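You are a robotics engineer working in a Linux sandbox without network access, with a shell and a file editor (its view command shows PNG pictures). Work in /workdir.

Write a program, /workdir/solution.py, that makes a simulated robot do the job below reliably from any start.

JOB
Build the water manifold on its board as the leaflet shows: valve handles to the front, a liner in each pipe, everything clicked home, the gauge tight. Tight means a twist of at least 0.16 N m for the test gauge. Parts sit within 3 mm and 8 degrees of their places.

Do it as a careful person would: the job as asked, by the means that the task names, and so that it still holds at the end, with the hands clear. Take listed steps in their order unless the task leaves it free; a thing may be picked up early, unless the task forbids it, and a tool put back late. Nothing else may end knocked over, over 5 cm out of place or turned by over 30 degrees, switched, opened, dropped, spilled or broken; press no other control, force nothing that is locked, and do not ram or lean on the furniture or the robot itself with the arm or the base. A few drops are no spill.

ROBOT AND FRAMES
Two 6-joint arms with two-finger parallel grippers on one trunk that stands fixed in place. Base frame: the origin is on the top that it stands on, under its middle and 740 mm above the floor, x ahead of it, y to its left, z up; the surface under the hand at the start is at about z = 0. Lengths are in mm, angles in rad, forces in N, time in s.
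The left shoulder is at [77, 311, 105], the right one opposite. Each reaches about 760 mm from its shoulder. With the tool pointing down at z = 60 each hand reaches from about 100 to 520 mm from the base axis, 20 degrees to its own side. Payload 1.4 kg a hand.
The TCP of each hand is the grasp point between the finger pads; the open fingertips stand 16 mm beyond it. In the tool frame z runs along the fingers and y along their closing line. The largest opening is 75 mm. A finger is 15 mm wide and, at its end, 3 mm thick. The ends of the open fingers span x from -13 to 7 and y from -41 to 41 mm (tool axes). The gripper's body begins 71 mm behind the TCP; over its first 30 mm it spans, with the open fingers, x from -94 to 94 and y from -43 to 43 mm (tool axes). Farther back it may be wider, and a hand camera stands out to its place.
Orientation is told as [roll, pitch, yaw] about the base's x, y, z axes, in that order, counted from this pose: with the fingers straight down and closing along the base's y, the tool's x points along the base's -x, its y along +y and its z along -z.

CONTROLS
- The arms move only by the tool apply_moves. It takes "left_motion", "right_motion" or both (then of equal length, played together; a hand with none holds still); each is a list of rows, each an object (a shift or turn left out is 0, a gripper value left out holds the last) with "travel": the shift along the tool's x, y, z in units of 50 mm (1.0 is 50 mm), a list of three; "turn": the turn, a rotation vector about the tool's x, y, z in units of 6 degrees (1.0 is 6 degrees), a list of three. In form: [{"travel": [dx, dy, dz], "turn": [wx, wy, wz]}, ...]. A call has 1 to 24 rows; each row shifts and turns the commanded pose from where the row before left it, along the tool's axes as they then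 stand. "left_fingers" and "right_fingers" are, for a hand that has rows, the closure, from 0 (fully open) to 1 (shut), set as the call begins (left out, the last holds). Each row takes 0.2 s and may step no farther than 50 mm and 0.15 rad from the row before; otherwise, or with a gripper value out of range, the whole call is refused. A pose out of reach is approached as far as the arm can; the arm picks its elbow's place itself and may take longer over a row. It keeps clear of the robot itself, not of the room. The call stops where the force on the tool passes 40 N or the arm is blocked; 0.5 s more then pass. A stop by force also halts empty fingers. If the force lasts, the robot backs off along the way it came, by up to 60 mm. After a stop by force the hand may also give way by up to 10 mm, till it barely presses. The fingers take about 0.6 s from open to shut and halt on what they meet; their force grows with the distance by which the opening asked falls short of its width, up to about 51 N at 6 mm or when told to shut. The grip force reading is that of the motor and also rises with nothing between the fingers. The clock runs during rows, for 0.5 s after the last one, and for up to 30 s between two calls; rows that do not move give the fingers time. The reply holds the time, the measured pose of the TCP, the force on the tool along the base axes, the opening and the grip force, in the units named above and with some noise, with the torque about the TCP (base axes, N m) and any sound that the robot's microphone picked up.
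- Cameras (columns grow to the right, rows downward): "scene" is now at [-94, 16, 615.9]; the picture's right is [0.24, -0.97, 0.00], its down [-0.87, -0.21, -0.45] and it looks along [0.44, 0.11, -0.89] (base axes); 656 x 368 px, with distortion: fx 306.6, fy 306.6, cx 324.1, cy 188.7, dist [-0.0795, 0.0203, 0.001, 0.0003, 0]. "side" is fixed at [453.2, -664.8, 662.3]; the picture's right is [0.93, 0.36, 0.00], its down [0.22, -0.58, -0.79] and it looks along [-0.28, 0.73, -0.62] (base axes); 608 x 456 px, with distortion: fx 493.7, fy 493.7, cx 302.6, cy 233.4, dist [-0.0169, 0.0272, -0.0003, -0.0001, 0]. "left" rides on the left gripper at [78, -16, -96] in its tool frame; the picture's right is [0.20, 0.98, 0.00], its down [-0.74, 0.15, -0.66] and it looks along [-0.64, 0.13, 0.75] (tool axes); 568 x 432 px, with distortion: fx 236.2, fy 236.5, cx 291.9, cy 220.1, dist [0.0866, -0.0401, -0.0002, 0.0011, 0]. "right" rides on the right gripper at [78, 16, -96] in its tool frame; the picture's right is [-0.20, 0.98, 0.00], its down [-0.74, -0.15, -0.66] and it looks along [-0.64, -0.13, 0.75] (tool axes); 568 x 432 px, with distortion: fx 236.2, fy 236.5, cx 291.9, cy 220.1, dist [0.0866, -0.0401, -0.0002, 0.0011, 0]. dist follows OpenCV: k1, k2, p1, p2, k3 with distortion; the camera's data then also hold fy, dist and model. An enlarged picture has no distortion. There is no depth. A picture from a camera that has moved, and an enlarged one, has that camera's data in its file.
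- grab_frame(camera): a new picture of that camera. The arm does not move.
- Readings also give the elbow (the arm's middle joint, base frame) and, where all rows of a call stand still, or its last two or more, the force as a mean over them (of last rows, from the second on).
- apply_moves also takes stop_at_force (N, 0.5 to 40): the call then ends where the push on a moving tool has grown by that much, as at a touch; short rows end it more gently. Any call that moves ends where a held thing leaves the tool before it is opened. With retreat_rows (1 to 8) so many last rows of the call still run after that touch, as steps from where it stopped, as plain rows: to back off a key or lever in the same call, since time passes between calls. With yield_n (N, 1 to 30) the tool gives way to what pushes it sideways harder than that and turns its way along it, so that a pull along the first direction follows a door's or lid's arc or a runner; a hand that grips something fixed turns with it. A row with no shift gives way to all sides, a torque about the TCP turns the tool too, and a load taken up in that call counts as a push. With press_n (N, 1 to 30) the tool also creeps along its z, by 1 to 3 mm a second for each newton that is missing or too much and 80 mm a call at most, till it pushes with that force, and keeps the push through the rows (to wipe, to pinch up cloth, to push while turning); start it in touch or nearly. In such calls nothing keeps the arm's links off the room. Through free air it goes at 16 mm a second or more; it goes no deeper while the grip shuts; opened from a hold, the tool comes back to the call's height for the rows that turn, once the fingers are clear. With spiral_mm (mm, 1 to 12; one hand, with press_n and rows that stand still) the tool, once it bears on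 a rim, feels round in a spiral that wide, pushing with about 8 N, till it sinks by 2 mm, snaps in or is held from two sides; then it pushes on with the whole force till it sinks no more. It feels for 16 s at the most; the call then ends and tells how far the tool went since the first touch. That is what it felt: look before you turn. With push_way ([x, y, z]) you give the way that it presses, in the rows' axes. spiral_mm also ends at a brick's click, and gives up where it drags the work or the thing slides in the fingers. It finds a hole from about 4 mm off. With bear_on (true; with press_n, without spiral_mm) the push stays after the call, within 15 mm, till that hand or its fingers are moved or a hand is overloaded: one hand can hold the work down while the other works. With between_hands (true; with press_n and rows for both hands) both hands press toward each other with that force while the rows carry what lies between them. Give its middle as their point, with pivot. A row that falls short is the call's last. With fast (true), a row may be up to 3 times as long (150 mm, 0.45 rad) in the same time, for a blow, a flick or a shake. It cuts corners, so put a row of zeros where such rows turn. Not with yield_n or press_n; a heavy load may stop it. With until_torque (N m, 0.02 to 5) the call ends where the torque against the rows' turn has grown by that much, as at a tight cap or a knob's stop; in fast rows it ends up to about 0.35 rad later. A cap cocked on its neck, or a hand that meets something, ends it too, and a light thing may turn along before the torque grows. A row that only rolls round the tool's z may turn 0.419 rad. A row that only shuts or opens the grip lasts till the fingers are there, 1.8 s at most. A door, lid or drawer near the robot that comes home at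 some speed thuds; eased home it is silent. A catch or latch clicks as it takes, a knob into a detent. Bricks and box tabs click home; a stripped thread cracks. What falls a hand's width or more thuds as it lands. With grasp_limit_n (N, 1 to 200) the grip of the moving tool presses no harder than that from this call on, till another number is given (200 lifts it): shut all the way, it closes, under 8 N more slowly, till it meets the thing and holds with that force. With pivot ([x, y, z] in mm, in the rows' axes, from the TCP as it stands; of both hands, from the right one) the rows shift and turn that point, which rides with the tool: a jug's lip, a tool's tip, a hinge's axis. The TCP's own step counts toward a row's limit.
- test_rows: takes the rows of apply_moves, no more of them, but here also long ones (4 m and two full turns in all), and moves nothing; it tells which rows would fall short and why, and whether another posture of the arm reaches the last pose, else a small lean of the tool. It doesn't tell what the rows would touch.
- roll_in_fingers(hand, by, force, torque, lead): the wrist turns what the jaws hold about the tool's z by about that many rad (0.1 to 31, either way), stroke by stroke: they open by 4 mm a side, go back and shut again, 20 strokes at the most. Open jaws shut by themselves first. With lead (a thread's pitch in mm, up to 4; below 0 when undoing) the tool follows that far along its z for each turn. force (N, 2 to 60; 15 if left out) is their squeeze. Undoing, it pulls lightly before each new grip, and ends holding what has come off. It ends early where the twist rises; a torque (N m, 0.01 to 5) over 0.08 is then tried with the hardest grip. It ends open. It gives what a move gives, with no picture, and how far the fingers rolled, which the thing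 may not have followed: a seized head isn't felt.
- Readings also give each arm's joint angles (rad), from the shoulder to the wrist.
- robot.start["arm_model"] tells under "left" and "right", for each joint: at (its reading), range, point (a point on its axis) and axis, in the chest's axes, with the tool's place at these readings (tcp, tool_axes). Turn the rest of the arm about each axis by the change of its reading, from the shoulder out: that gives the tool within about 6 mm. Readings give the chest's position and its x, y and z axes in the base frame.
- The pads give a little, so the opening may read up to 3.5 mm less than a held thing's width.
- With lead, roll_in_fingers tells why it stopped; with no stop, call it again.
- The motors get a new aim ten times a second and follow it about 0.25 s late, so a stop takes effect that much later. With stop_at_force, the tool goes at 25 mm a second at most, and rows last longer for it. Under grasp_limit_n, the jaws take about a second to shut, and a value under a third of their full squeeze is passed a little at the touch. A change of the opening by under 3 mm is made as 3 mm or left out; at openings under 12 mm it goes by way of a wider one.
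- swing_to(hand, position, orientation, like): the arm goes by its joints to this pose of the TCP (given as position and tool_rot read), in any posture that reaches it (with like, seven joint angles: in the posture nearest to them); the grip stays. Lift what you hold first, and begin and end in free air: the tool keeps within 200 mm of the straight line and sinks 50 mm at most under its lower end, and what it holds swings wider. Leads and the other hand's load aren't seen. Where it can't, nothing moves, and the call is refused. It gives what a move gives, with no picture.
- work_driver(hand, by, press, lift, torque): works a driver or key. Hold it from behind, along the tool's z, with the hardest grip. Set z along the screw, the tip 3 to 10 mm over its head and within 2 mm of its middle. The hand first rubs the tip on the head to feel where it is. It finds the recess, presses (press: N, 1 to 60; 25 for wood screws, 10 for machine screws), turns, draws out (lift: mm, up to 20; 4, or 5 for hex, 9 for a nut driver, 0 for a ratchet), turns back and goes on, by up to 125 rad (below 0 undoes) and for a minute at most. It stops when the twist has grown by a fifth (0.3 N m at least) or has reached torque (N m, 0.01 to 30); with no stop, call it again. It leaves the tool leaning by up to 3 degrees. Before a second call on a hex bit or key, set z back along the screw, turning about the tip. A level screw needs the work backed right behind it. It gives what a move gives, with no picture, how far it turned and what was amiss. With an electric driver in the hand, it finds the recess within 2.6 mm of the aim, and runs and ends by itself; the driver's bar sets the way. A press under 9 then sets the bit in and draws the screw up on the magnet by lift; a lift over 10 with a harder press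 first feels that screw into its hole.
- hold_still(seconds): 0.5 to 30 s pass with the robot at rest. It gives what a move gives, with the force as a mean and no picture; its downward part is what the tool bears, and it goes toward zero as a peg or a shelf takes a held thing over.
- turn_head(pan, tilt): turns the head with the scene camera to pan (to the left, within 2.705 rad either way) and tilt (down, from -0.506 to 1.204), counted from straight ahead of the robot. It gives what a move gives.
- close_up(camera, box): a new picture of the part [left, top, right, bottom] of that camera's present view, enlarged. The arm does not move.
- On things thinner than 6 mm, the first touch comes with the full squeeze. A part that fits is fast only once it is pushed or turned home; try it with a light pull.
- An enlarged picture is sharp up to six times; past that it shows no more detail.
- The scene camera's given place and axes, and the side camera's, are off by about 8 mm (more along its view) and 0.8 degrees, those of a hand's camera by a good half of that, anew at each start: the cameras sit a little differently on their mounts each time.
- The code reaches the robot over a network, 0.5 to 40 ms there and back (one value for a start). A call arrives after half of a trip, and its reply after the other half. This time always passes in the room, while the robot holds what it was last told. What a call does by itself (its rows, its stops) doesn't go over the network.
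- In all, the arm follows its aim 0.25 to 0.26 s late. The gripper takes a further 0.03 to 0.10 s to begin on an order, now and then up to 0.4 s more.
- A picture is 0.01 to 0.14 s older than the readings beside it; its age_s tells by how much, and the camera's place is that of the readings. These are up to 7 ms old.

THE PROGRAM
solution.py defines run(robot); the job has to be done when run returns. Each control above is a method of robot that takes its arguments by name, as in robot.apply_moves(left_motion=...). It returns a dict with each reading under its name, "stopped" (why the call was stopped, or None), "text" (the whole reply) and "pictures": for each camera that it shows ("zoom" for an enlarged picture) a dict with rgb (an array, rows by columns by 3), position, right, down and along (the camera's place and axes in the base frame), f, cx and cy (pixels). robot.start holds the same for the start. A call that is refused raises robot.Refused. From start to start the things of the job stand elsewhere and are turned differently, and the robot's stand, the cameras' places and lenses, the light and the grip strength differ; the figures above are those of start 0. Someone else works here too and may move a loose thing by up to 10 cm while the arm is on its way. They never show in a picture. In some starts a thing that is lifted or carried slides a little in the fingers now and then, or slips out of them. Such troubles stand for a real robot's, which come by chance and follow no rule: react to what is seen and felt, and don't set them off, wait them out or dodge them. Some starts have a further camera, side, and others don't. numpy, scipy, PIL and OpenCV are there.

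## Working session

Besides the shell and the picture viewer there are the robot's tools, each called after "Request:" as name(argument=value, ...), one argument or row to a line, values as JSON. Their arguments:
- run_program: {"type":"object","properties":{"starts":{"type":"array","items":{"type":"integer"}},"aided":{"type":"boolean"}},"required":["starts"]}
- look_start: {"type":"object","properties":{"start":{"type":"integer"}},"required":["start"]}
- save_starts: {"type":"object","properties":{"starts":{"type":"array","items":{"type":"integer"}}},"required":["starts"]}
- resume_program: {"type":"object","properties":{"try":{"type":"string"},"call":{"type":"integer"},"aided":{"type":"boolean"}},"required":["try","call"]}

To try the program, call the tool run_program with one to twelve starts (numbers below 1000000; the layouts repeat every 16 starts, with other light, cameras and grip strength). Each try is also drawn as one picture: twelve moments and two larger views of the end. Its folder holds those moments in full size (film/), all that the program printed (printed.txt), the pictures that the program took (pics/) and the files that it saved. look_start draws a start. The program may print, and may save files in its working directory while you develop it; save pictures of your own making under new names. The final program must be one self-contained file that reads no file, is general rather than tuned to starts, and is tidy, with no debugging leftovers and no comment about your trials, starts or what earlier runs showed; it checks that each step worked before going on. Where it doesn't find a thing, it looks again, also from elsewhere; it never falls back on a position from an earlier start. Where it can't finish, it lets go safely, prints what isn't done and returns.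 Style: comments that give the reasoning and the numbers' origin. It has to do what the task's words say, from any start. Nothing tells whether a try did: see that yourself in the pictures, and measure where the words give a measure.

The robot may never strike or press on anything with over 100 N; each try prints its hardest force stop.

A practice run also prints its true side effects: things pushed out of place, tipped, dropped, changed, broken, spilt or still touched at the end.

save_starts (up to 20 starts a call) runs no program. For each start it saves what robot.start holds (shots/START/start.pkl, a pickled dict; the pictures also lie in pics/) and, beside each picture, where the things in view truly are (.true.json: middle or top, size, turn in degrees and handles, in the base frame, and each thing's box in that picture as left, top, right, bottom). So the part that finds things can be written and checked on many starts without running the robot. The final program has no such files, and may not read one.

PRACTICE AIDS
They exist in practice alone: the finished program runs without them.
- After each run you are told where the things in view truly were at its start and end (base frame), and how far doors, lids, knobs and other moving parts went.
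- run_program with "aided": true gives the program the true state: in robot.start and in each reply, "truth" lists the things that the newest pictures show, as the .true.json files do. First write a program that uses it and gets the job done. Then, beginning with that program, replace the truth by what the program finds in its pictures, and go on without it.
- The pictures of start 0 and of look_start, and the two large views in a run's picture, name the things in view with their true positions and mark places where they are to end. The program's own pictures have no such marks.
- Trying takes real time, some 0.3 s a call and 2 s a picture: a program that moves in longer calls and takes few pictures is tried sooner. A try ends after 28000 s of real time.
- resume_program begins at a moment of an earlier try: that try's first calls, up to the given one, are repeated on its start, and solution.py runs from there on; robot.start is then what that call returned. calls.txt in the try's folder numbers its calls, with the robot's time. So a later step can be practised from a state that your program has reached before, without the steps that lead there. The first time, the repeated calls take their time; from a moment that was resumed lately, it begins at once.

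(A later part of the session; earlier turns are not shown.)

```bash
cd /workdir && cat src/d_see.py
```

```text
# ---------------------------------------------------------------------------------------------
# Pictures
# ---------------------------------------------------------------------------------------------

class View:
    """A picture with its lens, and the maps that the models are matched against."""
    TURNS = 8   # edge directions told apart

    def __init__(self, camera, picture, table_colour):
        self.camera = camera
        self.focal = np.array([picture['f'], picture.get('fy', picture['f'])])
        self.centre = np.array([picture['cx'], picture['cy']])
        self.bend = np.array(picture.get('dist', np.zeros(5)), float)
        self.size = np.array(picture['rgb'].shape[1::-1])
        self.rgb = cv2.GaussianBlur(picture['rgb'].astype(np.float32), (0, 0), 0.7) / np.float32(table_colour)
        # On this scale an edge is about as strong in a shadow as in the light.
        self.tone = np.float32(100) * np.log(self.rgb + np.float32(0.5))
        self.maps = {}

    def pixels(self, points):
        """Where points given in the camera's axes show, by OpenCV's lens model."""
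        depth = np.maximum(points[..., 2], 5.0)
        a, b = points[..., 0] / depth, points[..., 1] / depth
        k1, k2, p1, p2, k3 = self.bend
        if k1:
            rr = np.minimum(a * a + b * b, 2.6)     # the polynomial folds back beyond the corners
            radial = 1 + rr * (k1 + rr * (k2 + rr * k3))
            a, b = (a * radial + 2 * p1 * a * b + p2 * (rr + 2 * a * a),
                    b * radial + 2 * p2 * a * b + p1 * (rr + 2 * b * b))
        return np.stack([a, b], -1) * self.focal + self.centre

    def shows(self, points, border=4):
        pixels = self.pixels(points)
        return (points[..., 2] > 20) & np.all((pixels > border) & (pixels < self.size - 1 - border), -1)

    def look_up(self, maps, layer, pixels):
        """Values of a stack of maps at these pixels; nothing outside the picture."""
        u, v = np.rint(pixels[..., 0]).astype(int), np.rint(pixels[..., 1]).astype(int)
        inside = (u >= 0) & (v >= 0) & (u < self.size[0]) & (v < self.size[1])
        return maps[layer, v * inside, u * inside] * inside

    def colour_maps(self, blur):
        """For each colour, how well the pixels fit its ranges, from 0 to 1."""
        if 'colour' not in self.maps:
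            hue, saturation, value = cv2.split(cv2.cvtColor(self.rgb, cv2.COLOR_RGB2HSV))
            hue[hue > 300] -= 360
            self.maps['colour'] = [
                within(saturation, saturations, 0.08) * within(value, values, 0.15)
                * (within(hue, hues, 4) if hues else 1) for hues, saturations, values in COLOURS.values()]
        if ('colour', blur) not in self.maps:
            self.maps['colour', blur] = np.array([cv2.GaussianBlur(m, (0, 0), blur / 2) for m in self.maps['colour']])
        return self.maps['colour', blur]

    def colour_distance(self, colour):
        """How far each pixel is from a patch of this colour."""
        if ('distance', colour) not in self.maps:
            self.maps['distance', colour] = cv2.distanceTransform(np.uint8(self.colour_maps(2)[colour] < 0.5), cv2.DIST_L2, 3)
        return self.maps['distance', colour]

    def edge_maps(self, blur):
        """For each direction, the nearness to an edge, less what clutter there gives by chance."""
        if 'edge' not in self.maps:
            smooth = cv2.GaussianBlur(self.tone, (0, 0), 0.7)
            du, dv = (cv2.Sobel(smooth, cv2.CV_32F, *order) for order in ((1, 0), (0, 1)))
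            channel = (du * du + dv * dv).argmax(2)[..., None]
            du, dv = (np.take_along_axis(d, channel, 2)[..., 0] for d in (du, dv))
            found = cv2.Canny((8 * du).astype(np.int16), (8 * dv).astype(np.int16), 70, 130, L2gradient=True) > 0
            turn = np.arctan2(dv, du) * self.TURNS / np.pi
            self.maps['edge'] = [
                cv2.distanceTransform(np.uint8(~found | (abs((turn - i + 4) % self.TURNS - 4) > 0.9)), cv2.DIST_L2, 3)
                for i in range(self.TURNS)]
        if ('edge', blur) not in self.maps:
            near = [np.exp(-0.5 * (np.minimum(d, 5 * blur) / blur) ** 2) for d in self.maps['edge']]
            self.maps['edge', blur] = np.array([m - 0.7 * cv2.blur(m, (int(8 * blur) | 1,) * 2) for m in near])
        return self.maps['edge', blur]

    def score(self, pixels, normals, spots, colours, blur):
        """How well edge samples and colour spots lie, for each of a stack of guesses."""
        blur = 2 ** int(np.clip(round(np.log2(blur)), 0, 4))
        turn = np.rint(np.arctan2(normals[..., 1], normals[..., 0]) * self.TURNS / np.pi).astype(int) % self.TURNS
        total = self.look_up(self.edge_maps(blur), turn, pixels).sum(-1) / max(1, pixels.shape[-2])
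        if len(colours):
            total = total + 0.5 * self.look_up(self.colour_maps(blur), colours, spots).mean(-1)
        return total

    def edges_across(self, pixels, normals, reach):
        """Offsets and strengths of the three best edges across each sample, within reach."""
        steps = np.arange(-np.ceil(reach) - 2, np.ceil(reach) + 2.1, 0.5)
        across = pixels[:, None] + steps[:, None] * normals[:, None]
        profile = 0
        for aside in (-1.2, 0, 1.2):
            at = (across + aside * normals[:, None, ::-1] * [1, -1]).astype(np.float32)
            profile = profile + cv2.remap(self.rgb, at, None, cv2.INTER_LINEAR, borderMode=cv2.BORDER_REPLICATE) / 3
        # Plain values place an edge without bias; its strength is taken against the local level.
        slope = length(profile[:, 4:] - profile[:, :-4])
        level = 0.5 + profile.mean((1, 2))[:, None]
        slope *= 100 / level
        before, here, after = slope[:, :-2], slope[:, 1:-1], slope[:, 2:]
        strength = np.where((here > before) & (here >= after) & (here > 4.5), here, 0)
        offset = steps[3:-3] + 0.25 * (before - after) / np.minimum(before - 2 * here + after, -1e-6)
        best = np.argsort(-strength, axis=1)[:, :3]
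        return np.take_along_axis(offset, best, 1), np.take_along_axis(strength, best, 1)


def within(values, limits, soft):
    return np.clip(np.minimum(values - limits[0], limits[1] - values) / soft + 1, 0, 1)


class Samples:
    """What should show of some things in a view, and how it moves with the filter's errors."""

    def __init__(self, world, view, names, state):
        frames = world.frames(state)
        camera, camera_moves = frames[view.camera + ' camera']
        to_camera, eye = inverse(camera), camera[:3, 3]
        points, directions, tags, owners = [], [], [], []
        for i, name in enumerate(names):
            pose = frames[name][0]
            edges, spots = world.things[name].shape.seen_from((inverse(pose) @ camera)[:3, 3])
            points.append(carry(pose, np.vstack([edges[:, :3], spots[:, :3]])))
            directions.append(np.vstack([edges[:, 3:6] @ pose[:3, :3].T, 0 * spots[:, :3]]))
            tags.append(np.r_[edges[:, 6] + 1000 * i, -1 - spots[:, 3]])
            owners.append(np.full(len(tags[-1]), i))
        points, directions, tags, owners = (np.concatenate(a) for a in (points, directions, tags, owners))
        self.possible = np.bincount(owners[tags >= 0], minlength=len(names))
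        keep = np.flatnonzero(view.shows(carry(to_camera, points)))
        for name, shape, pose, grow in world.screens(frames):
            other = keep[owners[keep] != (names.index(name) if name in names else -1)]
            hidden = shape.hides((inverse(pose) @ camera)[:3, 3], carry(inverse(pose), points[other]), grow)
            keep = np.setdiff1d(keep, other[hidden])
        points, directions, tags, owners = points[keep], directions[keep], tags[keep].astype(int), owners[keep]

        local = carry(to_camera, points)
        pixels = view.pixels(local)
        slope = np.stack([(view.pixels(local + 0.01 * axis) - pixels) / 0.01 for axis in camera[:3, :3]], -1)
        per_twist = np.concatenate([slope, np.cross(points[:, None], slope)], -1)
        moves = np.zeros((len(points), 2, len(state)))
        for i, name in enumerate(names):
            moves[owners == i] = per_twist[owners == i] @ (frames[name][1] - camera_moves)
        along = (slope @ directions[..., None])[..., 0]
        scale = view.focal[0] / length(points - eye)
        edge, spot = (tags >= 0) & (length(along) > 0.15 * scale), tags < 0
        self.pixels, self.moves, self.scale = pixels[edge], moves[edge], scale[edge]
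        self.normals = unit(along[edge])[:, ::-1] * [-1, 1]
        self.edge, self.owner = tags[edge], owners[edge]
        self.spots, self.spot_moves = pixels[spot], moves[spot]
        self.colours, self.spot_owner = -1 - tags[spot], owners[spot]


# ---------------------------------------------------------------------------------------------
# The world: one Kalman filter over the arms' errors, the cameras' mounts and the things' poses
# ---------------------------------------------------------------------------------------------

class Thing:
    def __init__(self, shape, slot):
        self.shape, self.slot = shape, slot
        self.parent = None          # 'table', a hand or another thing; None while not found
        self.pose = np.eye(4)       # in the parent's frame


class World:
    # An arm's errors: per joint a fixed offset and a bending under the arm's weight (rad per N m),
    # the place of its foot, and per joint a rest that changes as the arm moves.
    OFFSET = np.array([0.03, 0.03, 0.03, 0.03, 0.03, 0.03])
    BENDING = np.array([0.0, 0.004, 0.007, 0.025, 0.025, 0.02])
    FOOT = np.array([7.0, 7.0, 7.0])
    DRIFT = np.array([0.007, 0.007, 0.007, 0.01, 0.01, 0.01])
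    HAND_MOUNT = (4, 2.5, 4, 0.008, 0.008, 0.008)
    HEAD_MOUNT = (8, 8, 12, 0.014, 0.014, 0.014)

    def __init__(self):
        self.state, self.cover = np.zeros(0), np.zeros((0, 0))
        self.things, self.slots = {}, {}
        self.q, self.opening = {}, {}
        self.head = np.eye(4)
        self.random = np.random.default_rng(0)
        self.slots['scene camera'] = self.add_errors(self.HEAD_MOUNT)
        for hand, side in SIDE.items():
            self.slots[hand] = self.add_errors(np.r_[self.OFFSET, self.BENDING, self.FOOT, self.DRIFT])
            self.slots[hand + ' camera'] = self.add_errors(self.HAND_MOUNT)
            for sign in (-1, 1):
                self.things[f'{hand} finger {sign}'] = Thing(finger_shape(sign), None)
        self.body = {hand: [(1, link_shape((-28, 28), 32, (-25, 295))), (2, link_shape((-40, 280), 38, (-10, 95))),
                            (3, link_shape((-35, 100), 38, (-35, 35))), (3, link_shape((42, 106), 32, (30, 100))),
                            (6, palm_shape()), (6, camera_shape(side)), (0, post_shape(52, 140))]
                     for hand, side in SIDE.items()}

    def add_errors(self, spread):
        n = len(self.state)
        self.state = np.r_[self.state, np.zeros(len(spread))]
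        self.cover = np.pad(self.cover, (0, len(spread)))
        self.cover[n:, n:] = np.diag(np.square(spread))
        return slice(n, len(self.state))

    def add(self, name, shape):
        self.things[name] = Thing(shape, self.add_errors(np.zeros(6)))

    def put(self, name, parent, pose, spread):
        """Sets a thing anew, with the doubt along and about its own axes."""
        thing = self.things[name]
        thing.parent, thing.pose = parent, pose
        self.state[thing.slot] = self.cover[thing.slot] = self.cover[:, thing.slot] = 0
        self.doubt(thing.slot, spread)

    def doubt(self, slot, spread):
        self.cover[slot, slot] += np.diag(np.square(spread))

    def note(self, reply):
        """Takes in the arms' readings. The drift is forgotten over about half a radian of travel."""
        for hand in SIDE:
            q = read_posture(reply, hand)
            travel = length(q - self.q.get(hand, q))
            if hand not in self.q or self.has_moved(hand, q):
                self.q[hand] = q
                keep, drift = np.exp(-travel / 0.5), slice(self.slots[hand].stop - 6, self.slots[hand].stop)
                self.state[drift] *= keep
                self.cover[drift] *= keep
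                self.cover[:, drift] *= keep
                self.doubt(drift, self.DRIFT * np.sqrt(1 - keep ** 2))
            self.opening[hand] = reply[hand + '_gripper_width']
            for sign in (-1, 1):
                finger = self.things[f'{hand} finger {sign}']
                finger.parent, finger.pose = hand, shift(y=sign * self.opening[hand] / 2)

    def has_moved(self, hand, q):
        """Whether a reading differs from the last by more than its last digits."""
        step = as_six(inverse(tool_pose(hand, self.q[hand])) @ tool_pose(hand, q))
        return length(step[:3]) > 0.25 or length(step[3:]) > 0.003

    def error_map(self, hand, q):
        """True less read joint angles, per unit of each of the arm's errors."""
        moves = jacobian(hand, q, tool_pose(hand, q)[..., :3, 3]) * np.repeat([1, 300], 3)[:, None]
        back = np.swapaxes(moves, -1, -2)
        # The damping keeps the foot's share finite where the arm is stretched out.
        foot = back @ np.linalg.inv(moves @ back + 15 ** 2 * np.eye(6))[..., :3]
        each = np.eye(6) + 0 * moves
        return np.concatenate([each, each * weight_torques(hand, q)[..., None], foot, each], -1)

    def true_posture(self, hand, q=None):
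        q = self.q[hand] if q is None else q
        return q + self.error_map(hand, q) @ self.state[self.slots[hand]]

    def read_for(self, hand, true):
        """The reading at which the arm truly has this posture."""
        q = true
        for _ in range(2):
            q = q + true - self.true_posture(hand, q)
        return q

    def frames(self, state=None):
        """For each hand, camera and found thing: its pose, and its twist per unit of each error."""
        state = self.state if state is None else state
        frames = {'table': (np.eye(4), np.zeros((6, len(state))))}

        def hang(name, parent, pose, slot):
            pose, moves = frames[parent][0] @ pose, frames[parent][1].copy()
            if slot:
                pose = pose @ nudge(state[slot])
                moves[:, slot] += twist_map(pose)
            frames[name] = pose, moves

        hang('scene camera', 'table', self.head, self.slots['scene camera'])
        for hand, side in SIDE.items():
            errors = self.error_map(hand, self.q[hand])
            q = self.q[hand] + errors @ state[self.slots[hand]]
            frames[hand] = tool_pose(hand, q), np.zeros((6, len(state)))
            frames[hand][1][:, self.slots[hand]] = jacobian(hand, q) @ errors
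            mount = shift(78, 16.3 * side, -96.3) @ spin(2, 0.2044 * side) @ spin(1, -0.7152) @ spin(2, np.pi / 2)
            hang(hand + ' camera', hand, mount, self.slots[hand + ' camera'])
        waiting = [name for name, thing in self.things.items() if thing.parent]
        for name in waiting:
            thing = self.things[name]
            if thing.parent in frames:
                hang(name, thing.parent, thing.pose, thing.slot)
            elif thing.parent in waiting:
                waiting.append(name)
        return frames

    def pose(self, name):
        return self.frames()[name][0]

    def skin(self, name):
        return self.things[name].shape.skin(16)

    def spread(self, name, other, point):
        """Standard deviations of one frame against another, at a point, in base axes."""
        frames = self.frames()
        moves = twist_map(shift(*-point)) @ (frames[name][1] - frames[other][1])
        return np.sqrt(np.maximum(np.diag(moves @ self.cover @ moves.T), 0))

    def screens(self, frames):
        """All that may hide something: name, shape, pose and a margin for its uncertain outline."""
        for name, thing in self.things.items():
            if name in frames:
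                yield name, thing.shape, frames[name][0], -0.15 if thing.slot else 0.7
        for hand in SIDE:
            poses = links(hand, self.true_posture(hand))
            for link, shape in self.body[hand]:
                if shape is not self.body[hand][5][1]:
                    yield hand, shape, poses[link], 2.0

    def root(self):
        """A matrix whose columns are independent errors of one standard deviation each."""
        scale = np.sqrt(np.maximum(np.diag(self.cover), 1e-18))
        values, vectors = np.linalg.eigh(self.cover / np.outer(scale, scale))
        keep = values > 1e-9
        return scale[:, None] * vectors[:, keep] * np.sqrt(values[keep])

    def rough_fit(self, view, samples, root):
        """Searches the errors that move the picture most, by breeding the best guesses."""
        few = self.random.permutation(len(samples.pixels))[:160]
        some = self.random.permutation(len(samples.spots))[:70]
        moves, spot_moves = samples.moves[few] @ root, samples.spot_moves[some] @ root
        _, sway, ways = np.linalg.svd(moves.reshape(-1, root.shape[1]) / np.sqrt(len(few)), full_matrices=False)
        ways, sway = ways[sway > 0.7][:8], sway[sway > 0.7][:8]
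        if not len(sway) or sway[0] < 1.5:
            return np.zeros(root.shape[1])
        moves, spot_moves = moves @ ways.T, spot_moves @ ways.T
        blur = np.clip(sway[0] / 3, 2, 12)
        guesses = 1.3 * self.random.normal(size=(2500, len(sway)))
        guesses[0] = 0
        while True:
            score = view.score(samples.pixels[few] + np.tensordot(guesses, moves, (1, 2)), samples.normals[few],
                               samples.spots[some] + np.tensordot(guesses, spot_moves, (1, 2)), samples.colours[some], blur)
            best = guesses[np.argsort(0.004 * np.sum(guesses ** 2, 1) - score)[:40]]
            if blur < 1.2:
                return best[0] @ ways
            jitter = self.random.normal(size=(600, len(sway))) * np.minimum(0.6, 0.5 * blur / sway)
            guesses = np.vstack([best, np.tile(best, (15, 1)) + jitter])
            blur *= 0.75

    def fit(self, view, names):
        """Matches these things' edges in a view, without changing the filter."""
        root = self.root()
        samples = Samples(self, view, names, self.state)
        if len(samples.pixels) < 10:
            return Match(names)
        errors = self.rough_fit(view, samples, root)
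        for reach in (5, 3.5, 2.5, 2):
            samples = Samples(self, view, names, self.state + root @ errors)
            if len(samples.pixels) < 10:
                return Match(names)
            # Pixel noise plus the models' own error; samples of one edge share the latter.
            noise = np.hypot(0.35, 0.12 * samples.scale)
            shared = np.sqrt(np.maximum(1, np.bincount(samples.edge)[samples.edge] / 2))
            offsets, strengths = view.edges_across(samples.pixels, samples.normals, reach * max(1, noise.mean()))
            rows = np.einsum('ni,nij->nj', samples.normals, samples.moves) @ root
            step = np.zeros(len(errors))
            for width in np.array([1.2, 0.9, 0.7]) * reach:
                misses = (offsets - (rows @ step)[:, None]) / (width * noise[:, None])
                trust = np.minimum(strengths / 12, 1) / (1 + misses ** 2) ** 2
                pick = np.arange(len(trust)), trust.argmax(1)
                weights = trust[pick] / noise ** 2 / shared
                normal = rows.T @ (rows * weights[:, None]) + np.eye(len(errors))
                step = np.linalg.solve(normal, rows.T @ (weights * offsets[pick]) - errors)
            errors = errors + step
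        match = Match(names)
        match.state, match.cover = self.state + root @ errors, root @ np.linalg.solve(normal, root.T)
        match.strain = length(errors)
        misses = offsets[pick] - rows @ step
        hit = (strengths[pick] > 0) & (abs(misses) < 2.2 * noise)
        tint = view.look_up(view.colour_maps(1), samples.colours, samples.spots)
        for i, name in enumerate(names):
            edges, spots = samples.owner == i, samples.spot_owner == i
            match.shown[name] = edges.sum() / max(1, samples.possible[i])
            match.edges[name] = hit[edges].sum() / (edges.sum() + 2)
            match.colour[name] = (tint[spots].sum() + 0.5) / (spots.sum() + 1)
        match.samples, match.hit, match.misses = samples, hit, misses
        return match

    def accept(self, match):
        self.state, self.cover = match.state, match.cover

    def scan(self, view, shape, places, turns, step, count):
        """The best few poses among turns at places `step` apart: by colour first, then by edges too."""
        to_camera, centre = inverse(self.pose(view.camera + ' camera')), shape.middle()
        middle = carry(to_camera, places + carry(turns, centre[None]).mean(0))
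        keep = view.shows(middle)
        for colour in np.unique(shape.spots[:, 3]).astype(int):
            spots = shape.spots[shape.spots[:, 3] == colour, :3]
            if len(spots) > 0.2 * len(shape.spots):
                reach = (np.median(length(spots - centre)) + step) * view.focal[0] / middle[:, 2]
                keep &= view.look_up(view.colour_distance(colour)[None], 0, view.pixels(middle)) < reach
        poses = (shift(*places[keep].T)[:, None] @ turns).reshape(-1, 4, 4)
        local = to_camera @ poses
        middle = carry(local, centre[None])[:, 0]
        keep = view.shows(middle)
        poses, local, middle = poses[keep], local[keep], middle[keep]
        eyes = inverse(local)[:, :3, 3]
        # Poses that are seen from about the same side and distance share one outline.
        kinds = np.rint(2.5 * unit(eyes)) @ [1, 8, 64] + 512 * np.rint(np.log2(length(middle)))
        scores = np.zeros(len(poses))
        for kind in np.unique(kinds):
            group = np.flatnonzero(kinds == kind)
            edges, spots = shape.seen_from(eyes[group].mean(0))
            edges, spots = self.random.permutation(edges)[:70], self.random.permutation(spots)[:24]
            if len(spots) < 3:
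                continue
            blur = max(1, 0.5 * step * view.focal[0] / length(middle[group]).mean())
            colours = spots[:, 3].astype(int)
            tint = view.look_up(view.colour_maps(2), colours[:8], view.pixels(carry(local[group], spots[:8, :3])))
            group = group[tint.mean(1) > 0.25]
            pixels = view.pixels(carry(local[group], edges[:, :3]))
            along = view.pixels(carry(local[group], edges[:, :3] + 0.1 * edges[:, 3:6])) - pixels
            scores[group] = view.score(pixels, along[..., ::-1] * [-1, 1],
                                       view.pixels(carry(local[group], spots[:, :3])), colours, blur)
        found = []
        while len(found) < count and np.any(scores > 0.3):
            best = scores.argmax()
            found.append((scores[best], poses[best]))
            alike = np.sum(poses[:, :3, :3] * poses[best, :3, :3], (1, 2)) > 1.5
            scores[alike & (length(middle - middle[best]) < 3 * step)] = 0
        return found


class Match:
    """The outcome of a fit: for each thing the shares of it in view, of edges met and of right colour."""

    def __init__(self, names):
        self.shown, self.edges, self.colour = (dict.fromkeys(names, 0.0) for _ in range(3))
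        self.state = self.cover = None
        self.strain = 0.0   # how far the fit moved the filter, in standard deviations

    def merit(self, name):
        return self.edges[name] + 0.5 * self.colour[name] + 0.6 * self.shown[name] - 0.02 * self.strain

    def good(self, name, least=0.25):
        return self.shown[name] > least and self.edges[name] > 0.45 and self.colour[name] > 0.45
```

```bash
cd /workdir && cat src/e_room.py src/f_rig.py src/g_find.py
```

```text
# ---------------------------------------------------------------------------------------------
# Keeping clear of things
# ---------------------------------------------------------------------------------------------

class Room:
    """The height of all that stands on the table, as one arm has to keep clear of it."""
    CELL = 2.0
    CORNER = np.array([-560.0, -1000.0])
    WIDENINGS = np.array([0, 2, 4, 6, 10, 14, 20, 28])
    LOOSE_TOP = 66.0    # of the tallest loose thing, which someone may have put anywhere

    def __init__(self, world, hand, without=()):
        self.world, self.hand = world, hand
        frames = world.frames()
        solids = [carry(frames[name][0], solid.corners) for name, thing in world.things.items()
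                  if name in frames and name not in without and thing.parent != hand for solid in thing.shape.solids]
        for arm in SIDE:
            poses = links(arm, world.true_posture(arm))
            solids += [carry(poses[link], shape.corners()) for link, shape in world.body[arm]
                       if link == 0 or arm not in (hand, *without)]
        # The head's mast with its foot.
        solids += [56 * circle(12) + [0, 0, 70], np.array([(x, y, 900.0) for x in (-220, 25) for y in (-35, 35)])]
        heights = np.zeros((1000, 600), np.float32)
        for corners in sorted(solids, key=lambda c: c[:, 2].max()):
            outline = cv2.convexHull(np.int32((corners[:, :2] - self.CORNER) / self.CELL * 16))
            cv2.fillConvexPoly(heights, outline, float(corners[:, 2].max()), shift=4)
        # Beyond the job's own area there is the wall ahead, and higher furniture to the sides.
        x, y = (self.CORNER[i] + self.CELL * np.arange(n) for i, n in enumerate(heights.shape[::-1]))
        aside = abs(y - frames['board'][0][1, 3]) > 590
        heights[aside] = np.maximum(heights[aside], 230)
        heights[:, x > 600] = 900
        layers = [heights]
        for more in np.diff(self.WIDENINGS):
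            size = int(2 * more / self.CELL) + 1
            layers.append(cv2.dilate(layers[-1], cv2.getStructuringElement(cv2.MORPH_ELLIPSE, (size, size))))
        self.heights = np.stack(layers, -1).reshape(-1, len(layers))

    def gaps(self, points, floor=0.0):
        """How far points are from anything, up to the last widening; below 0 inside it."""
        cell = np.clip(np.rint((points[..., :2] - self.CORNER) / self.CELL).astype(int), 0, [599, 999])
        cell = cell[..., 1] * 600 + cell[..., 0]
        gaps = np.full(cell.shape, float(self.WIDENINGS[-1]))
        near = points[..., 2] < self.heights[cell, -1] + self.WIDENINGS[-1]
        gaps[near] = np.minimum(points[near][:, 2:] - self.heights[cell[near]], self.WIDENINGS + 1).max(-1)
        return np.minimum(gaps, points[..., 2] - floor)

    def clearance(self, q, opening, load=None, floor=0.0):
        """For each true posture, the least gap at the fingertips and that at all the rest.

        The load is a held shape with its pose in the tool; it counts with the fingertips.
        """
        poses = links(self.hand, q)
        fingers = np.vstack([self.world.things[f'{self.hand} finger {sign}'].shape.skin(9)
                             + [0, sign * opening / 2, 0] for sign in (-1, 1)])
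        tips = fingers[fingers[:, 2] > -16]
        if load:
            tips = np.vstack([tips, carry(load[1], load[0].skin(12))])
        rest = [carry(poses[6], fingers[fingers[:, 2] <= -16])]
        rest += [carry(poses[link], shape.skin(16 if link == 6 else 26))
                 for link, shape in self.world.body[self.hand] if link > 2]
        tips, rest = carry(poses[6], tips), np.concatenate(rest, 1)
        gaps = self.gaps(rest, floor).min(1)
        # The hand against its own upper arm, taken as a rod of 45 mm radius.
        own = carry(inverse(poses[1]), np.concatenate([tips[:, ::3], rest[:, ::3]], 1))
        own[..., 2] -= np.clip(own[..., 2], 0, 264)
        gaps = np.minimum(gaps, length(own).min(1) - 45)
        for link, shape in self.world.body[self.hand][:2]:
            points = carry(poses[link], shape.skin(26))
            away = length(points[..., :2] - arm_base(self.hand)[:2, 3]) > 95
            gaps = np.minimum(gaps, self.gaps(points).min(1, where=away, initial=99))
        return self.gaps(tips, floor).min(1), gaps

    def route(self, start, goal, opening, load=None):
        """Postures that lead from start to goal in straight joint moves, or None.

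        A moving arm strays by a centimetre or so, hence 18 mm of room, less only near the ends.
        """
        def gap(q):
            return np.minimum(*self.clearance(q, opening, load, self.LOOSE_TOP))

        ends = np.array([start, goal])
        end_points, end_gaps = tool_pose(self.hand, ends)[:, :3, 3], gap(ends)

        def free(a, b):
            q = np.linspace(a, b, int(abs(b - a).max() / 0.025) + 2)
            from_ends = length(tool_pose(self.hand, q)[:, None, :3, 3] - end_points)
            return np.all(gap(q) >= np.minimum(18, (end_gaps - 2.5 + 0.2 * from_ends).min(1)))

        if free(start, goal):
            return [goal]
        random = self.world.random
        for stray in (0.15, 0.3, 0.6):
            # Leaning the upper arm back and opening the elbow and the wrist all raise the hand.
            nodes = start + np.clip(random.uniform(-0.5, 1.5, (60, 1)), 0, 1) * (goal - start)
            nodes += stray * (random.normal(size=(60, 6)) * 0.6 - np.array([0, 1, 0.5, 0.7, 0, 0]) * random.uniform(0, 2, (60, 1)))
            nodes = np.vstack([ends, nodes[(joint_room(nodes) > 0.05) & (abs(nodes[:, 4] - np.pi / 2) < 1.3) & (gap(nodes) >= 20)]])
            costs = length((nodes[:, None] - nodes) * [1, 1, 1, 0.6, 0.5, 0.3]) + 0.05
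            checked = set()
            for _ in range(80):
                before = dijkstra(costs, indices=1, return_predecessors=True)[1]
                if before[0] < 0:
                    break
                path = [0]
                while path[-1] != 1:
                    path.append(before[path[-1]])
                for leg in zip(path, path[1:]):
                    if leg not in checked and not free(*nodes[list(leg)]):
                        costs[leg] = costs[leg[::-1]] = 0
                        break
                    checked.add(leg)
                else:
                    return list(nodes[path[1:]])
        return None



# ---------------------------------------------------------------------------------------------
# Driving the arms and the cameras
# ---------------------------------------------------------------------------------------------

class Rig:
    """The robot's controls, in terms of joint postures, kept in step with the world."""
    # Raised above everything, and leaning out to the back, where the arm hides nothing.
    RAISED = np.array([-0.1, 1.3, 0.9, np.pi / 2, 0.0])
    PARKED = np.array([-2.25, 0.6, 0.7, 0.55, np.pi / 2, 0.0])
    FRICTION = 0.0045   # rad by which a joint stays behind its aim, measured in slow sweeps

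    def __init__(self, robot):
        self.robot, self.world = robot, World()
        self.reply = robot.start
        self.world.note(robot.start)
        self.aim = dict(self.world.q)                       # the posture each arm is told to have
        self.sag = {hand: np.zeros(6) for hand in SIDE}     # how far it stays from that, beyond friction
        self.weight = dict.fromkeys(SIDE, 0.0)              # of what it carries
        self.heard = ''
        # Most of each first picture is the grey table, which gives the camera's white balance.
        self.table_colour = {camera: np.median(picture['rgb'].reshape(-1, 3), 0)
                             for camera, picture in robot.start['pictures'].items()}

    def call(self, control, **arguments):
        reply = getattr(self.robot, control)(**arguments)
        if 'left_position' in reply:
            self.reply = reply
            self.world.note(reply)
            self.heard += reply['text']
        return reply

    def lose_aim(self, hand):
        """After a stop or one of the robot's own routines, the arm is aimed at where it is."""
        self.aim[hand], self.sag[hand] = self.world.q[hand], np.zeros(6)

    def play(self, hand, postures, opening=None, **options):
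        """Sends these postures as rows, split where a step is too long. Tells whether all ran."""
        if opening is not None:
            options[hand + '_fingers'] = float(np.clip(1 - opening / 75, 0, 1))
        rows, aims, last = [], [], self.aim[hand]
        for q in np.clip(postures, JOINT_LOW, JOINT_HIGH):
            step = as_six(inverse(tool_pose(hand, last)) @ tool_pose(hand, q))
            parts = int(max(length(step[:3]) / 46, length(step[3:]) / 0.142)) + 1
            for aim in np.linspace(last, q, parts + 1)[1:]:
                step = as_six(inverse(tool_pose(hand, last)) @ tool_pose(hand, aim))
                rows.append({'travel': (step[:3] / 50).tolist(), 'turn': (step[3:] / (6 * DEG)).tolist()})
                aims.append(aim)
                last = aim
        for first in range(0, len(rows), 24):
            reply = self.call('apply_moves', **{hand + '_motion': rows[first:first + 24]}, **options)
            self.aim[hand] = aims[first:first + 24][-1]
            if reply['stopped']:
                self.lose_aim(hand)
                return False
        return True

    def leg(self, hand, a, b, pace):
        """Rows for a straight joint move that eases in and out, at most `pace` mm a row."""
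        poses = tool_pose(hand, np.linspace(a, b, 12))
        steps = np.array([as_six(step) for step in inverse(poses[:-1]) @ poses[1:]])
        rate = 11 * max(length(steps[:, :3]).max() / pace, length(steps[:, 3:]).max() / 0.14)
        speeds = np.r_[0.4, np.ones(max(0, int(np.ceil(rate - 0.8)))), 0.4]
        return list(a + np.outer(np.cumsum(speeds) / speeds.sum(), b - a))

    def glide(self, hand, postures, pace=44, opening=None):
        rows, last = [], self.aim[hand]
        for q in postures:
            rows += self.leg(hand, last, q, pace)
            last = q
        return self.play(hand, rows + [last], opening)

    def lead(self, hand, q, push=0.0):
        """The aim that holds a posture, with the load, and with a push straight down."""
        return q + self.sag[hand] + give(hand, q, (self.weight[hand] - push) * UP)

    def travel(self, hand, goal, opening=None, load=None):
        """Goes round all obstacles to a true posture."""
        world = self.world
        route = Room(world, hand).route(world.true_posture(hand), goal, opening or world.opening[hand], load)
        if route is None:
            raise Trouble(f'the {hand} arm has no free way')
        self.sag[hand] = np.clip(self.sag[hand], -0.015, 0.015)
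        aims = [self.lead(hand, world.read_for(hand, q)) for q in route]
        if not self.glide(hand, aims, 32 if load else 44, None if load else opening):
            raise Trouble(f'the {hand} arm was stopped on its way')

    def park(self, hand):
        if abs(self.aim[hand] - self.PARKED).max() > 0.1:
            if 'board' in self.world.frames():
                self.travel(hand, self.world.true_posture(hand, self.PARKED))
            else:
                self.glide(hand, [np.r_[yaw, self.RAISED] for yaw in (self.aim[hand][0], -1.9)] + [self.PARKED])

    def steer(self, hand, pose, pace=15, push=0.0, opening=None, free=True):
        """Moves the tool in a straight line to a true pose, allowing for friction and sag."""
        world = self.world
        before, start = world.q[hand], world.pose(hand)
        step = as_six(inverse(start) @ pose)
        n = int(max(length(step[:3]) / pace, length(step[3:]) / 0.1)) + 1
        shares = np.r_[np.arange(1, n), n - 0.3, n] / n if n > 1 else [1.0]
        path = posture(hand, np.array([start @ nudge(step * share) for share in shares]))
        if np.isnan(path).any():
            raise Trouble(f'the {hand} arm does not reach there')
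        path = world.read_for(hand, path)
        friction = self.FRICTION * np.clip((path[-1] - before) / 0.004, -1, 1)
        done = self.play(hand, self.lead(hand, path, push) + friction, opening)
        if done and free:
            moved = abs(world.q[hand] - before) > 0.005
            self.sag[hand] += np.where(moved, 0.7, 0.3) * (path[-1] - world.q[hand])
        return done

    def servo(self, hand, pose, within, points=np.zeros((1, 3)), pace=15):
        """Steers until these points of the tool are so near their places sideways, and nearly so in height."""
        for _ in range(5):
            self.steer(hand, pose, pace)
            miss = carry(self.world.pose(hand), points) - carry(pose, points)
            if length(miss[:, :2]).max() < within and abs(miss[:, 2]).max() < 1 + within:
                break
        return miss

    def set_fingers(self, hand, opening, **options):
        self.play(hand, [self.aim[hand]], opening, **options)
        return self.world.opening[hand]

    def view(self, camera, picture=None):
        """A new picture, or the given one, ready for matching."""
        picture = picture or self.call('grab_frame', camera=camera)['pictures'][camera]
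        if camera == 'scene':
            axes, _, back = np.linalg.svd(np.array([picture['right'], picture['down'], picture['along']], float).T)
            self.world.head = shift(*picture['position'])
            self.world.head[:3, :3] = axes @ back
        return View(camera, picture, self.table_colour[camera])

    def close_up(self, view, points):
        """An enlarged picture of the part of this view in which these points lie."""
        pixels = view.pixels(carry(inverse(self.world.pose(view.camera + ' camera')), points))
        low, high = np.clip(pixels.min(0), 0, view.size), np.clip(pixels.max(0), 0, view.size)
        half = view.size / 2 * np.clip(((high - low) / view.size).max(), 1 / 6, 1)
        middle = np.clip((low + high) / 2, half, view.size - half)
        reply = self.call('close_up', camera=view.camera, box=np.r_[middle - half, middle + half].tolist())
        return View(view.camera, reply['pictures']['zoom'], self.table_colour[view.camera])


# ---------------------------------------------------------------------------------------------
# Finding things
# ---------------------------------------------------------------------------------------------

def kind_of(name):
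    return name.split()[-1]


def around(point, reach):
    return point[0] - reach, point[0] + reach, point[1] - reach, point[1] + reach


class Finder:
    # Grid step and headings to try. The fixtures face the robot; loose things may lie anyhow.
    GRIDS = {
        'board': (8, np.arange(-20, 21, 2.5)), 'leaflet': (9, np.arange(-36, 37, 3)),
        'rack': (5, np.arange(-20, 21, 4)), 'bar': (6, np.arange(-180, 180, 3)),
        'clamp': (3, np.arange(0, 180, 10)), 'valve': (3, np.arange(0, 360, 20)),
        'gauge': (3, [0]), 'cap': (2.5, [0]), 'pipe': (2.5, [0]), 'liner': (2, [0]),
    }
    LOOSE = ['bar', 'first clamp', 'second clamp'] + [f'{c} {kind}' for kind in ('valve', 'cap') for c in OUTLETS]

    def __init__(self, rig):
        self.rig, self.world = rig, rig.world
        shapes = {'board': board_shape(), 'leaflet': leaflet_shape(), 'bar': bar_shape(),
                  'pipe rack': rack_shape('wood', 20, 24), 'liner rack': rack_shape('brown', 17, 14),
                  'gauge': gauge_shape(), 'holder': holder_shape(),
                  'first clamp': clamp_shape(), 'second clamp': clamp_shape()}
        for colour in OUTLETS:
            shapes.update({colour + ' valve': valve_shape(colour), colour + ' pipe': pipe_shape(colour),
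                           colour + ' liner': liner_shape(), colour + ' cap': cap_shape(colour)})
        for name, shape in shapes.items():
            self.world.add(name, shape)

    def known(self, name):
        return self.world.things[name].parent is not None

    def free_spot(self, name, pose):
        """Whether a thing could be at this pose without being inside another."""
        world, frames = self.world, self.world.frames()
        middle = carry(pose, world.things[name].shape.middle()[None])
        for other, shape, at, _ in world.screens(frames):
            point = carry(inverse(at), middle)[0]
            if other != name and any(np.all(s.planes[:, :3] @ point + s.planes[:, 3] < 0) for s in shape.solids):
                return False
        return True

    def choose(self, name, guesses):
        """Fits each guess (view, parent, pose, spread) and keeps the best, if it is good."""
        world, thing = self.world, self.world.things[name]
        best = None
        for view, parent, pose, spread in guesses:
            world.put(name, parent, pose, spread)
            match = world.fit(view, [name])
            if match.good(name) and (not best or match.merit(name) > best[0].merit(name)):
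                if self.free_spot(name, world.frames(match.state)[name][0]):
                    best = match, parent, pose
        thing.parent = None
        if best:
            world.accept(best[0])
            thing.parent, thing.pose = best[1:]
        return bool(best)

    def search(self, name, views, region):
        """Looks for a thing that stands somewhere in a region (x0, x1, y0, y1) of the table."""
        step, yaws = self.GRIDS[kind_of(name)]
        self.world.things[name].parent = None
        x, y = np.meshgrid(np.arange(*region[:2], step), np.arange(*region[2:], step))
        places = np.c_[x.ravel(), y.ravel(), np.full(x.size, GAUGE_REST * (name == 'gauge'))]
        turns = spin(2, np.array(yaws) * DEG)
        found = [(score, view, pose) for view in views
                 for score, pose in self.world.scan(view, self.world.things[name].shape, places, turns, step, 5)
                 if self.free_spot(name, pose)]
        found.sort(key=lambda entry: -entry[0])
        # The place is left wide open, so that it does not pull on the camera's errors.
        spread = (4 * step, 4 * step, 0.1, 0.002, 0.002, (yaws[1] - yaws[0]) * DEG if len(yaws) > 1 else 0)
        return self.choose(name, [(view, 'table', pose, spread) for score, view, pose in found[:4]
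                                  if score > 0.75 * found[0][0]])

    def share_in(self, view, name, frames):
        camera = frames[view.camera + ' camera'][0]
        return view.shows(carry(inverse(camera) @ frames[name][0], self.world.skin(name))).mean()

    def in_sight(self, view, without=()):
        """The known things that a view shows large enough to be told from chance edges."""
        world, frames = self.world, self.world.frames()
        eye = frames[view.camera + ' camera'][0][:3, 3]
        return [name for name, thing in world.things.items()
                if name in frames and thing.slot and thing.parent not in SIDE and name not in (*without, 'leaflet', 'holder')
                and self.share_in(view, name, frames) > 0.1
                and view.focal[0] * np.ptp(thing.shape.corners(), axis=0).max()
                > 28 * length(carry(frames[name][0], thing.shape.middle()[None])[0] - eye)]

    def settle(self, view, names):
        """Fixes the camera by these things together. Returns those that are where they were thought."""
        for _ in range(3):
            if not names:
                break
            match = self.world.fit(view, names)
            sound = [name for name in names if match.good(name, 0.12)]
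            if sound and all(name in sound or match.shown[name] <= 0.12 for name in names):
                if match.strain > 7:
                    break
                self.world.accept(match)
                return sound
            names = sound
        return []

    def fit_fingers(self, view):
        """The fingers, which always show, tell how the camera sits on the hand."""
        names = [f'{view.camera} finger {sign}' for sign in (-1, 1)]
        match = self.world.fit(view, names)
        if all(match.good(name) for name in names):
            self.world.accept(match)

    def find_board(self):
        for pan in (None, 0.0, 0.6, -0.6):
            if pan is not None:
                self.rig.call('turn_head', pan=pan, tilt=0.95)
            if self.search('board', [self.rig.view('scene')], (120, 460, -450, 450)):
                return
        raise Trouble('the board is not to be seen')

    def tiles(self):
        """The head camera's view of the job's area, and enlarged pictures that cover it."""
        rig, middle = self.rig, self.world.pose('board')[1, 3]
        rig.call('turn_head', pan=float(np.arctan2(middle, 400)), tilt=0.95)
        whole = rig.view('scene')
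        self.settle(whole, ['board'])
        tile = np.array([(x, y, z) for x in (-130, 130) for y in (-200, 200) for z in (0, 60)], float)
        tiles = [rig.close_up(whole, tile + [x, middle + y, 0]) for y in (0, 360, -360) for x in (170, 390)]
        for view in tiles[:2]:
            self.settle(view, ['board'])
        return whole, tiles

    def table_area(self):
        middle = self.world.pose('board')[1, 3]
        return 20, 560, middle - 580, middle + 580

    def fill_racks(self, tiles):
        """Finds each colour's pipe. The liners are all alike, and are looked at as they are taken."""
        spread = (0.4, 0.4, 0.3, 0.008, 0.008, 0)
        for colour, hole in zip(OUTLETS, RACK_HOLES):
            self.world.put(colour + ' liner', 'liner rack', shift(0, hole, LINER_REST), spread)
        frames = self.world.frames()
        view = max(tiles, key=lambda tile: self.share_in(tile, 'pipe rack', frames))
        for colour in sorted(OUTLETS, key='white'.__eq__):
            holes = [shift(0, hole, PIPE_REST) for hole in RACK_HOLES]
            self.choose(colour + ' pipe', [(view, 'pipe rack', pose, spread) for pose in holes
                                           if self.free_spot(colour + ' pipe', frames['pipe rack'][0] @ pose)])

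    def survey(self):
        """Finds everything with the head camera, while the arms are out of its way."""
        world = self.world
        for hand in SIDE:
            self.fit_fingers(self.rig.view(hand, self.rig.robot.start['pictures'][hand]))
            self.rig.park(hand)
        self.find_board()
        whole, tiles = self.tiles()
        middle = world.pose('board')[1, 3]
        self.search('leaflet', [whole], (330, 560, middle - 200, middle + 200))
        self.search('bar', [whole], (100, 520, middle - 250, middle + 250))
        for name in ['pipe rack', 'liner rack', 'gauge'] + self.LOOSE[1:]:
            self.search(name, tiles, self.table_area())
        if self.known('gauge'):
            world.put('holder', 'table', shift(*world.pose('gauge')[:2, 3]), np.zeros(6))
        if self.known('pipe rack') and self.known('liner rack'):
            self.fill_racks(tiles)

    def look_again(self):
        """Looks for all loose things that are lost, with the head camera."""
        for hand in SIDE:
            self.rig.park(hand)
        whole, tiles = self.tiles()
        for name in self.LOOSE:
            if not self.known(name):
                self.search(name, [whole] if name == 'bar' else tiles, self.table_area())

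    def spot(self, hand, name):
        """Takes a close look at a part before it is picked up, and at what stands next to it."""
        world = self.world
        view, place = self.rig.view(hand), world.pose(name)[:3, 3]
        loose = [other for other in self.in_sight(view) if other in self.LOOSE and world.things[other].parent == 'table']
        for other in loose:
            world.doubt(world.things[other].slot, (1, 1, 0, 0, 0, 0.1 * (kind_of(other) == 'valve')))
        sound = self.settle(view, self.in_sight(view))
        if name not in loose:
            return name in sound
        for other in loose:
            was = world.pose(other)[:3, 3]
            if other == name or (other not in sound and length(was - place) < 110):
                self.search(other, [view], around(was, 25)) or self.search(other, [view], around(was, 130))
        return self.known(name)

    def sight(self, hand, name):
        """Looks at a held part together with the things under it. Tells whether both were seen."""
        world, view = self.world, self.rig.view(hand)
        if not self.settle(view, self.in_sight(view)):
            return False
        return bool(self.settle(view, [name]))
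```

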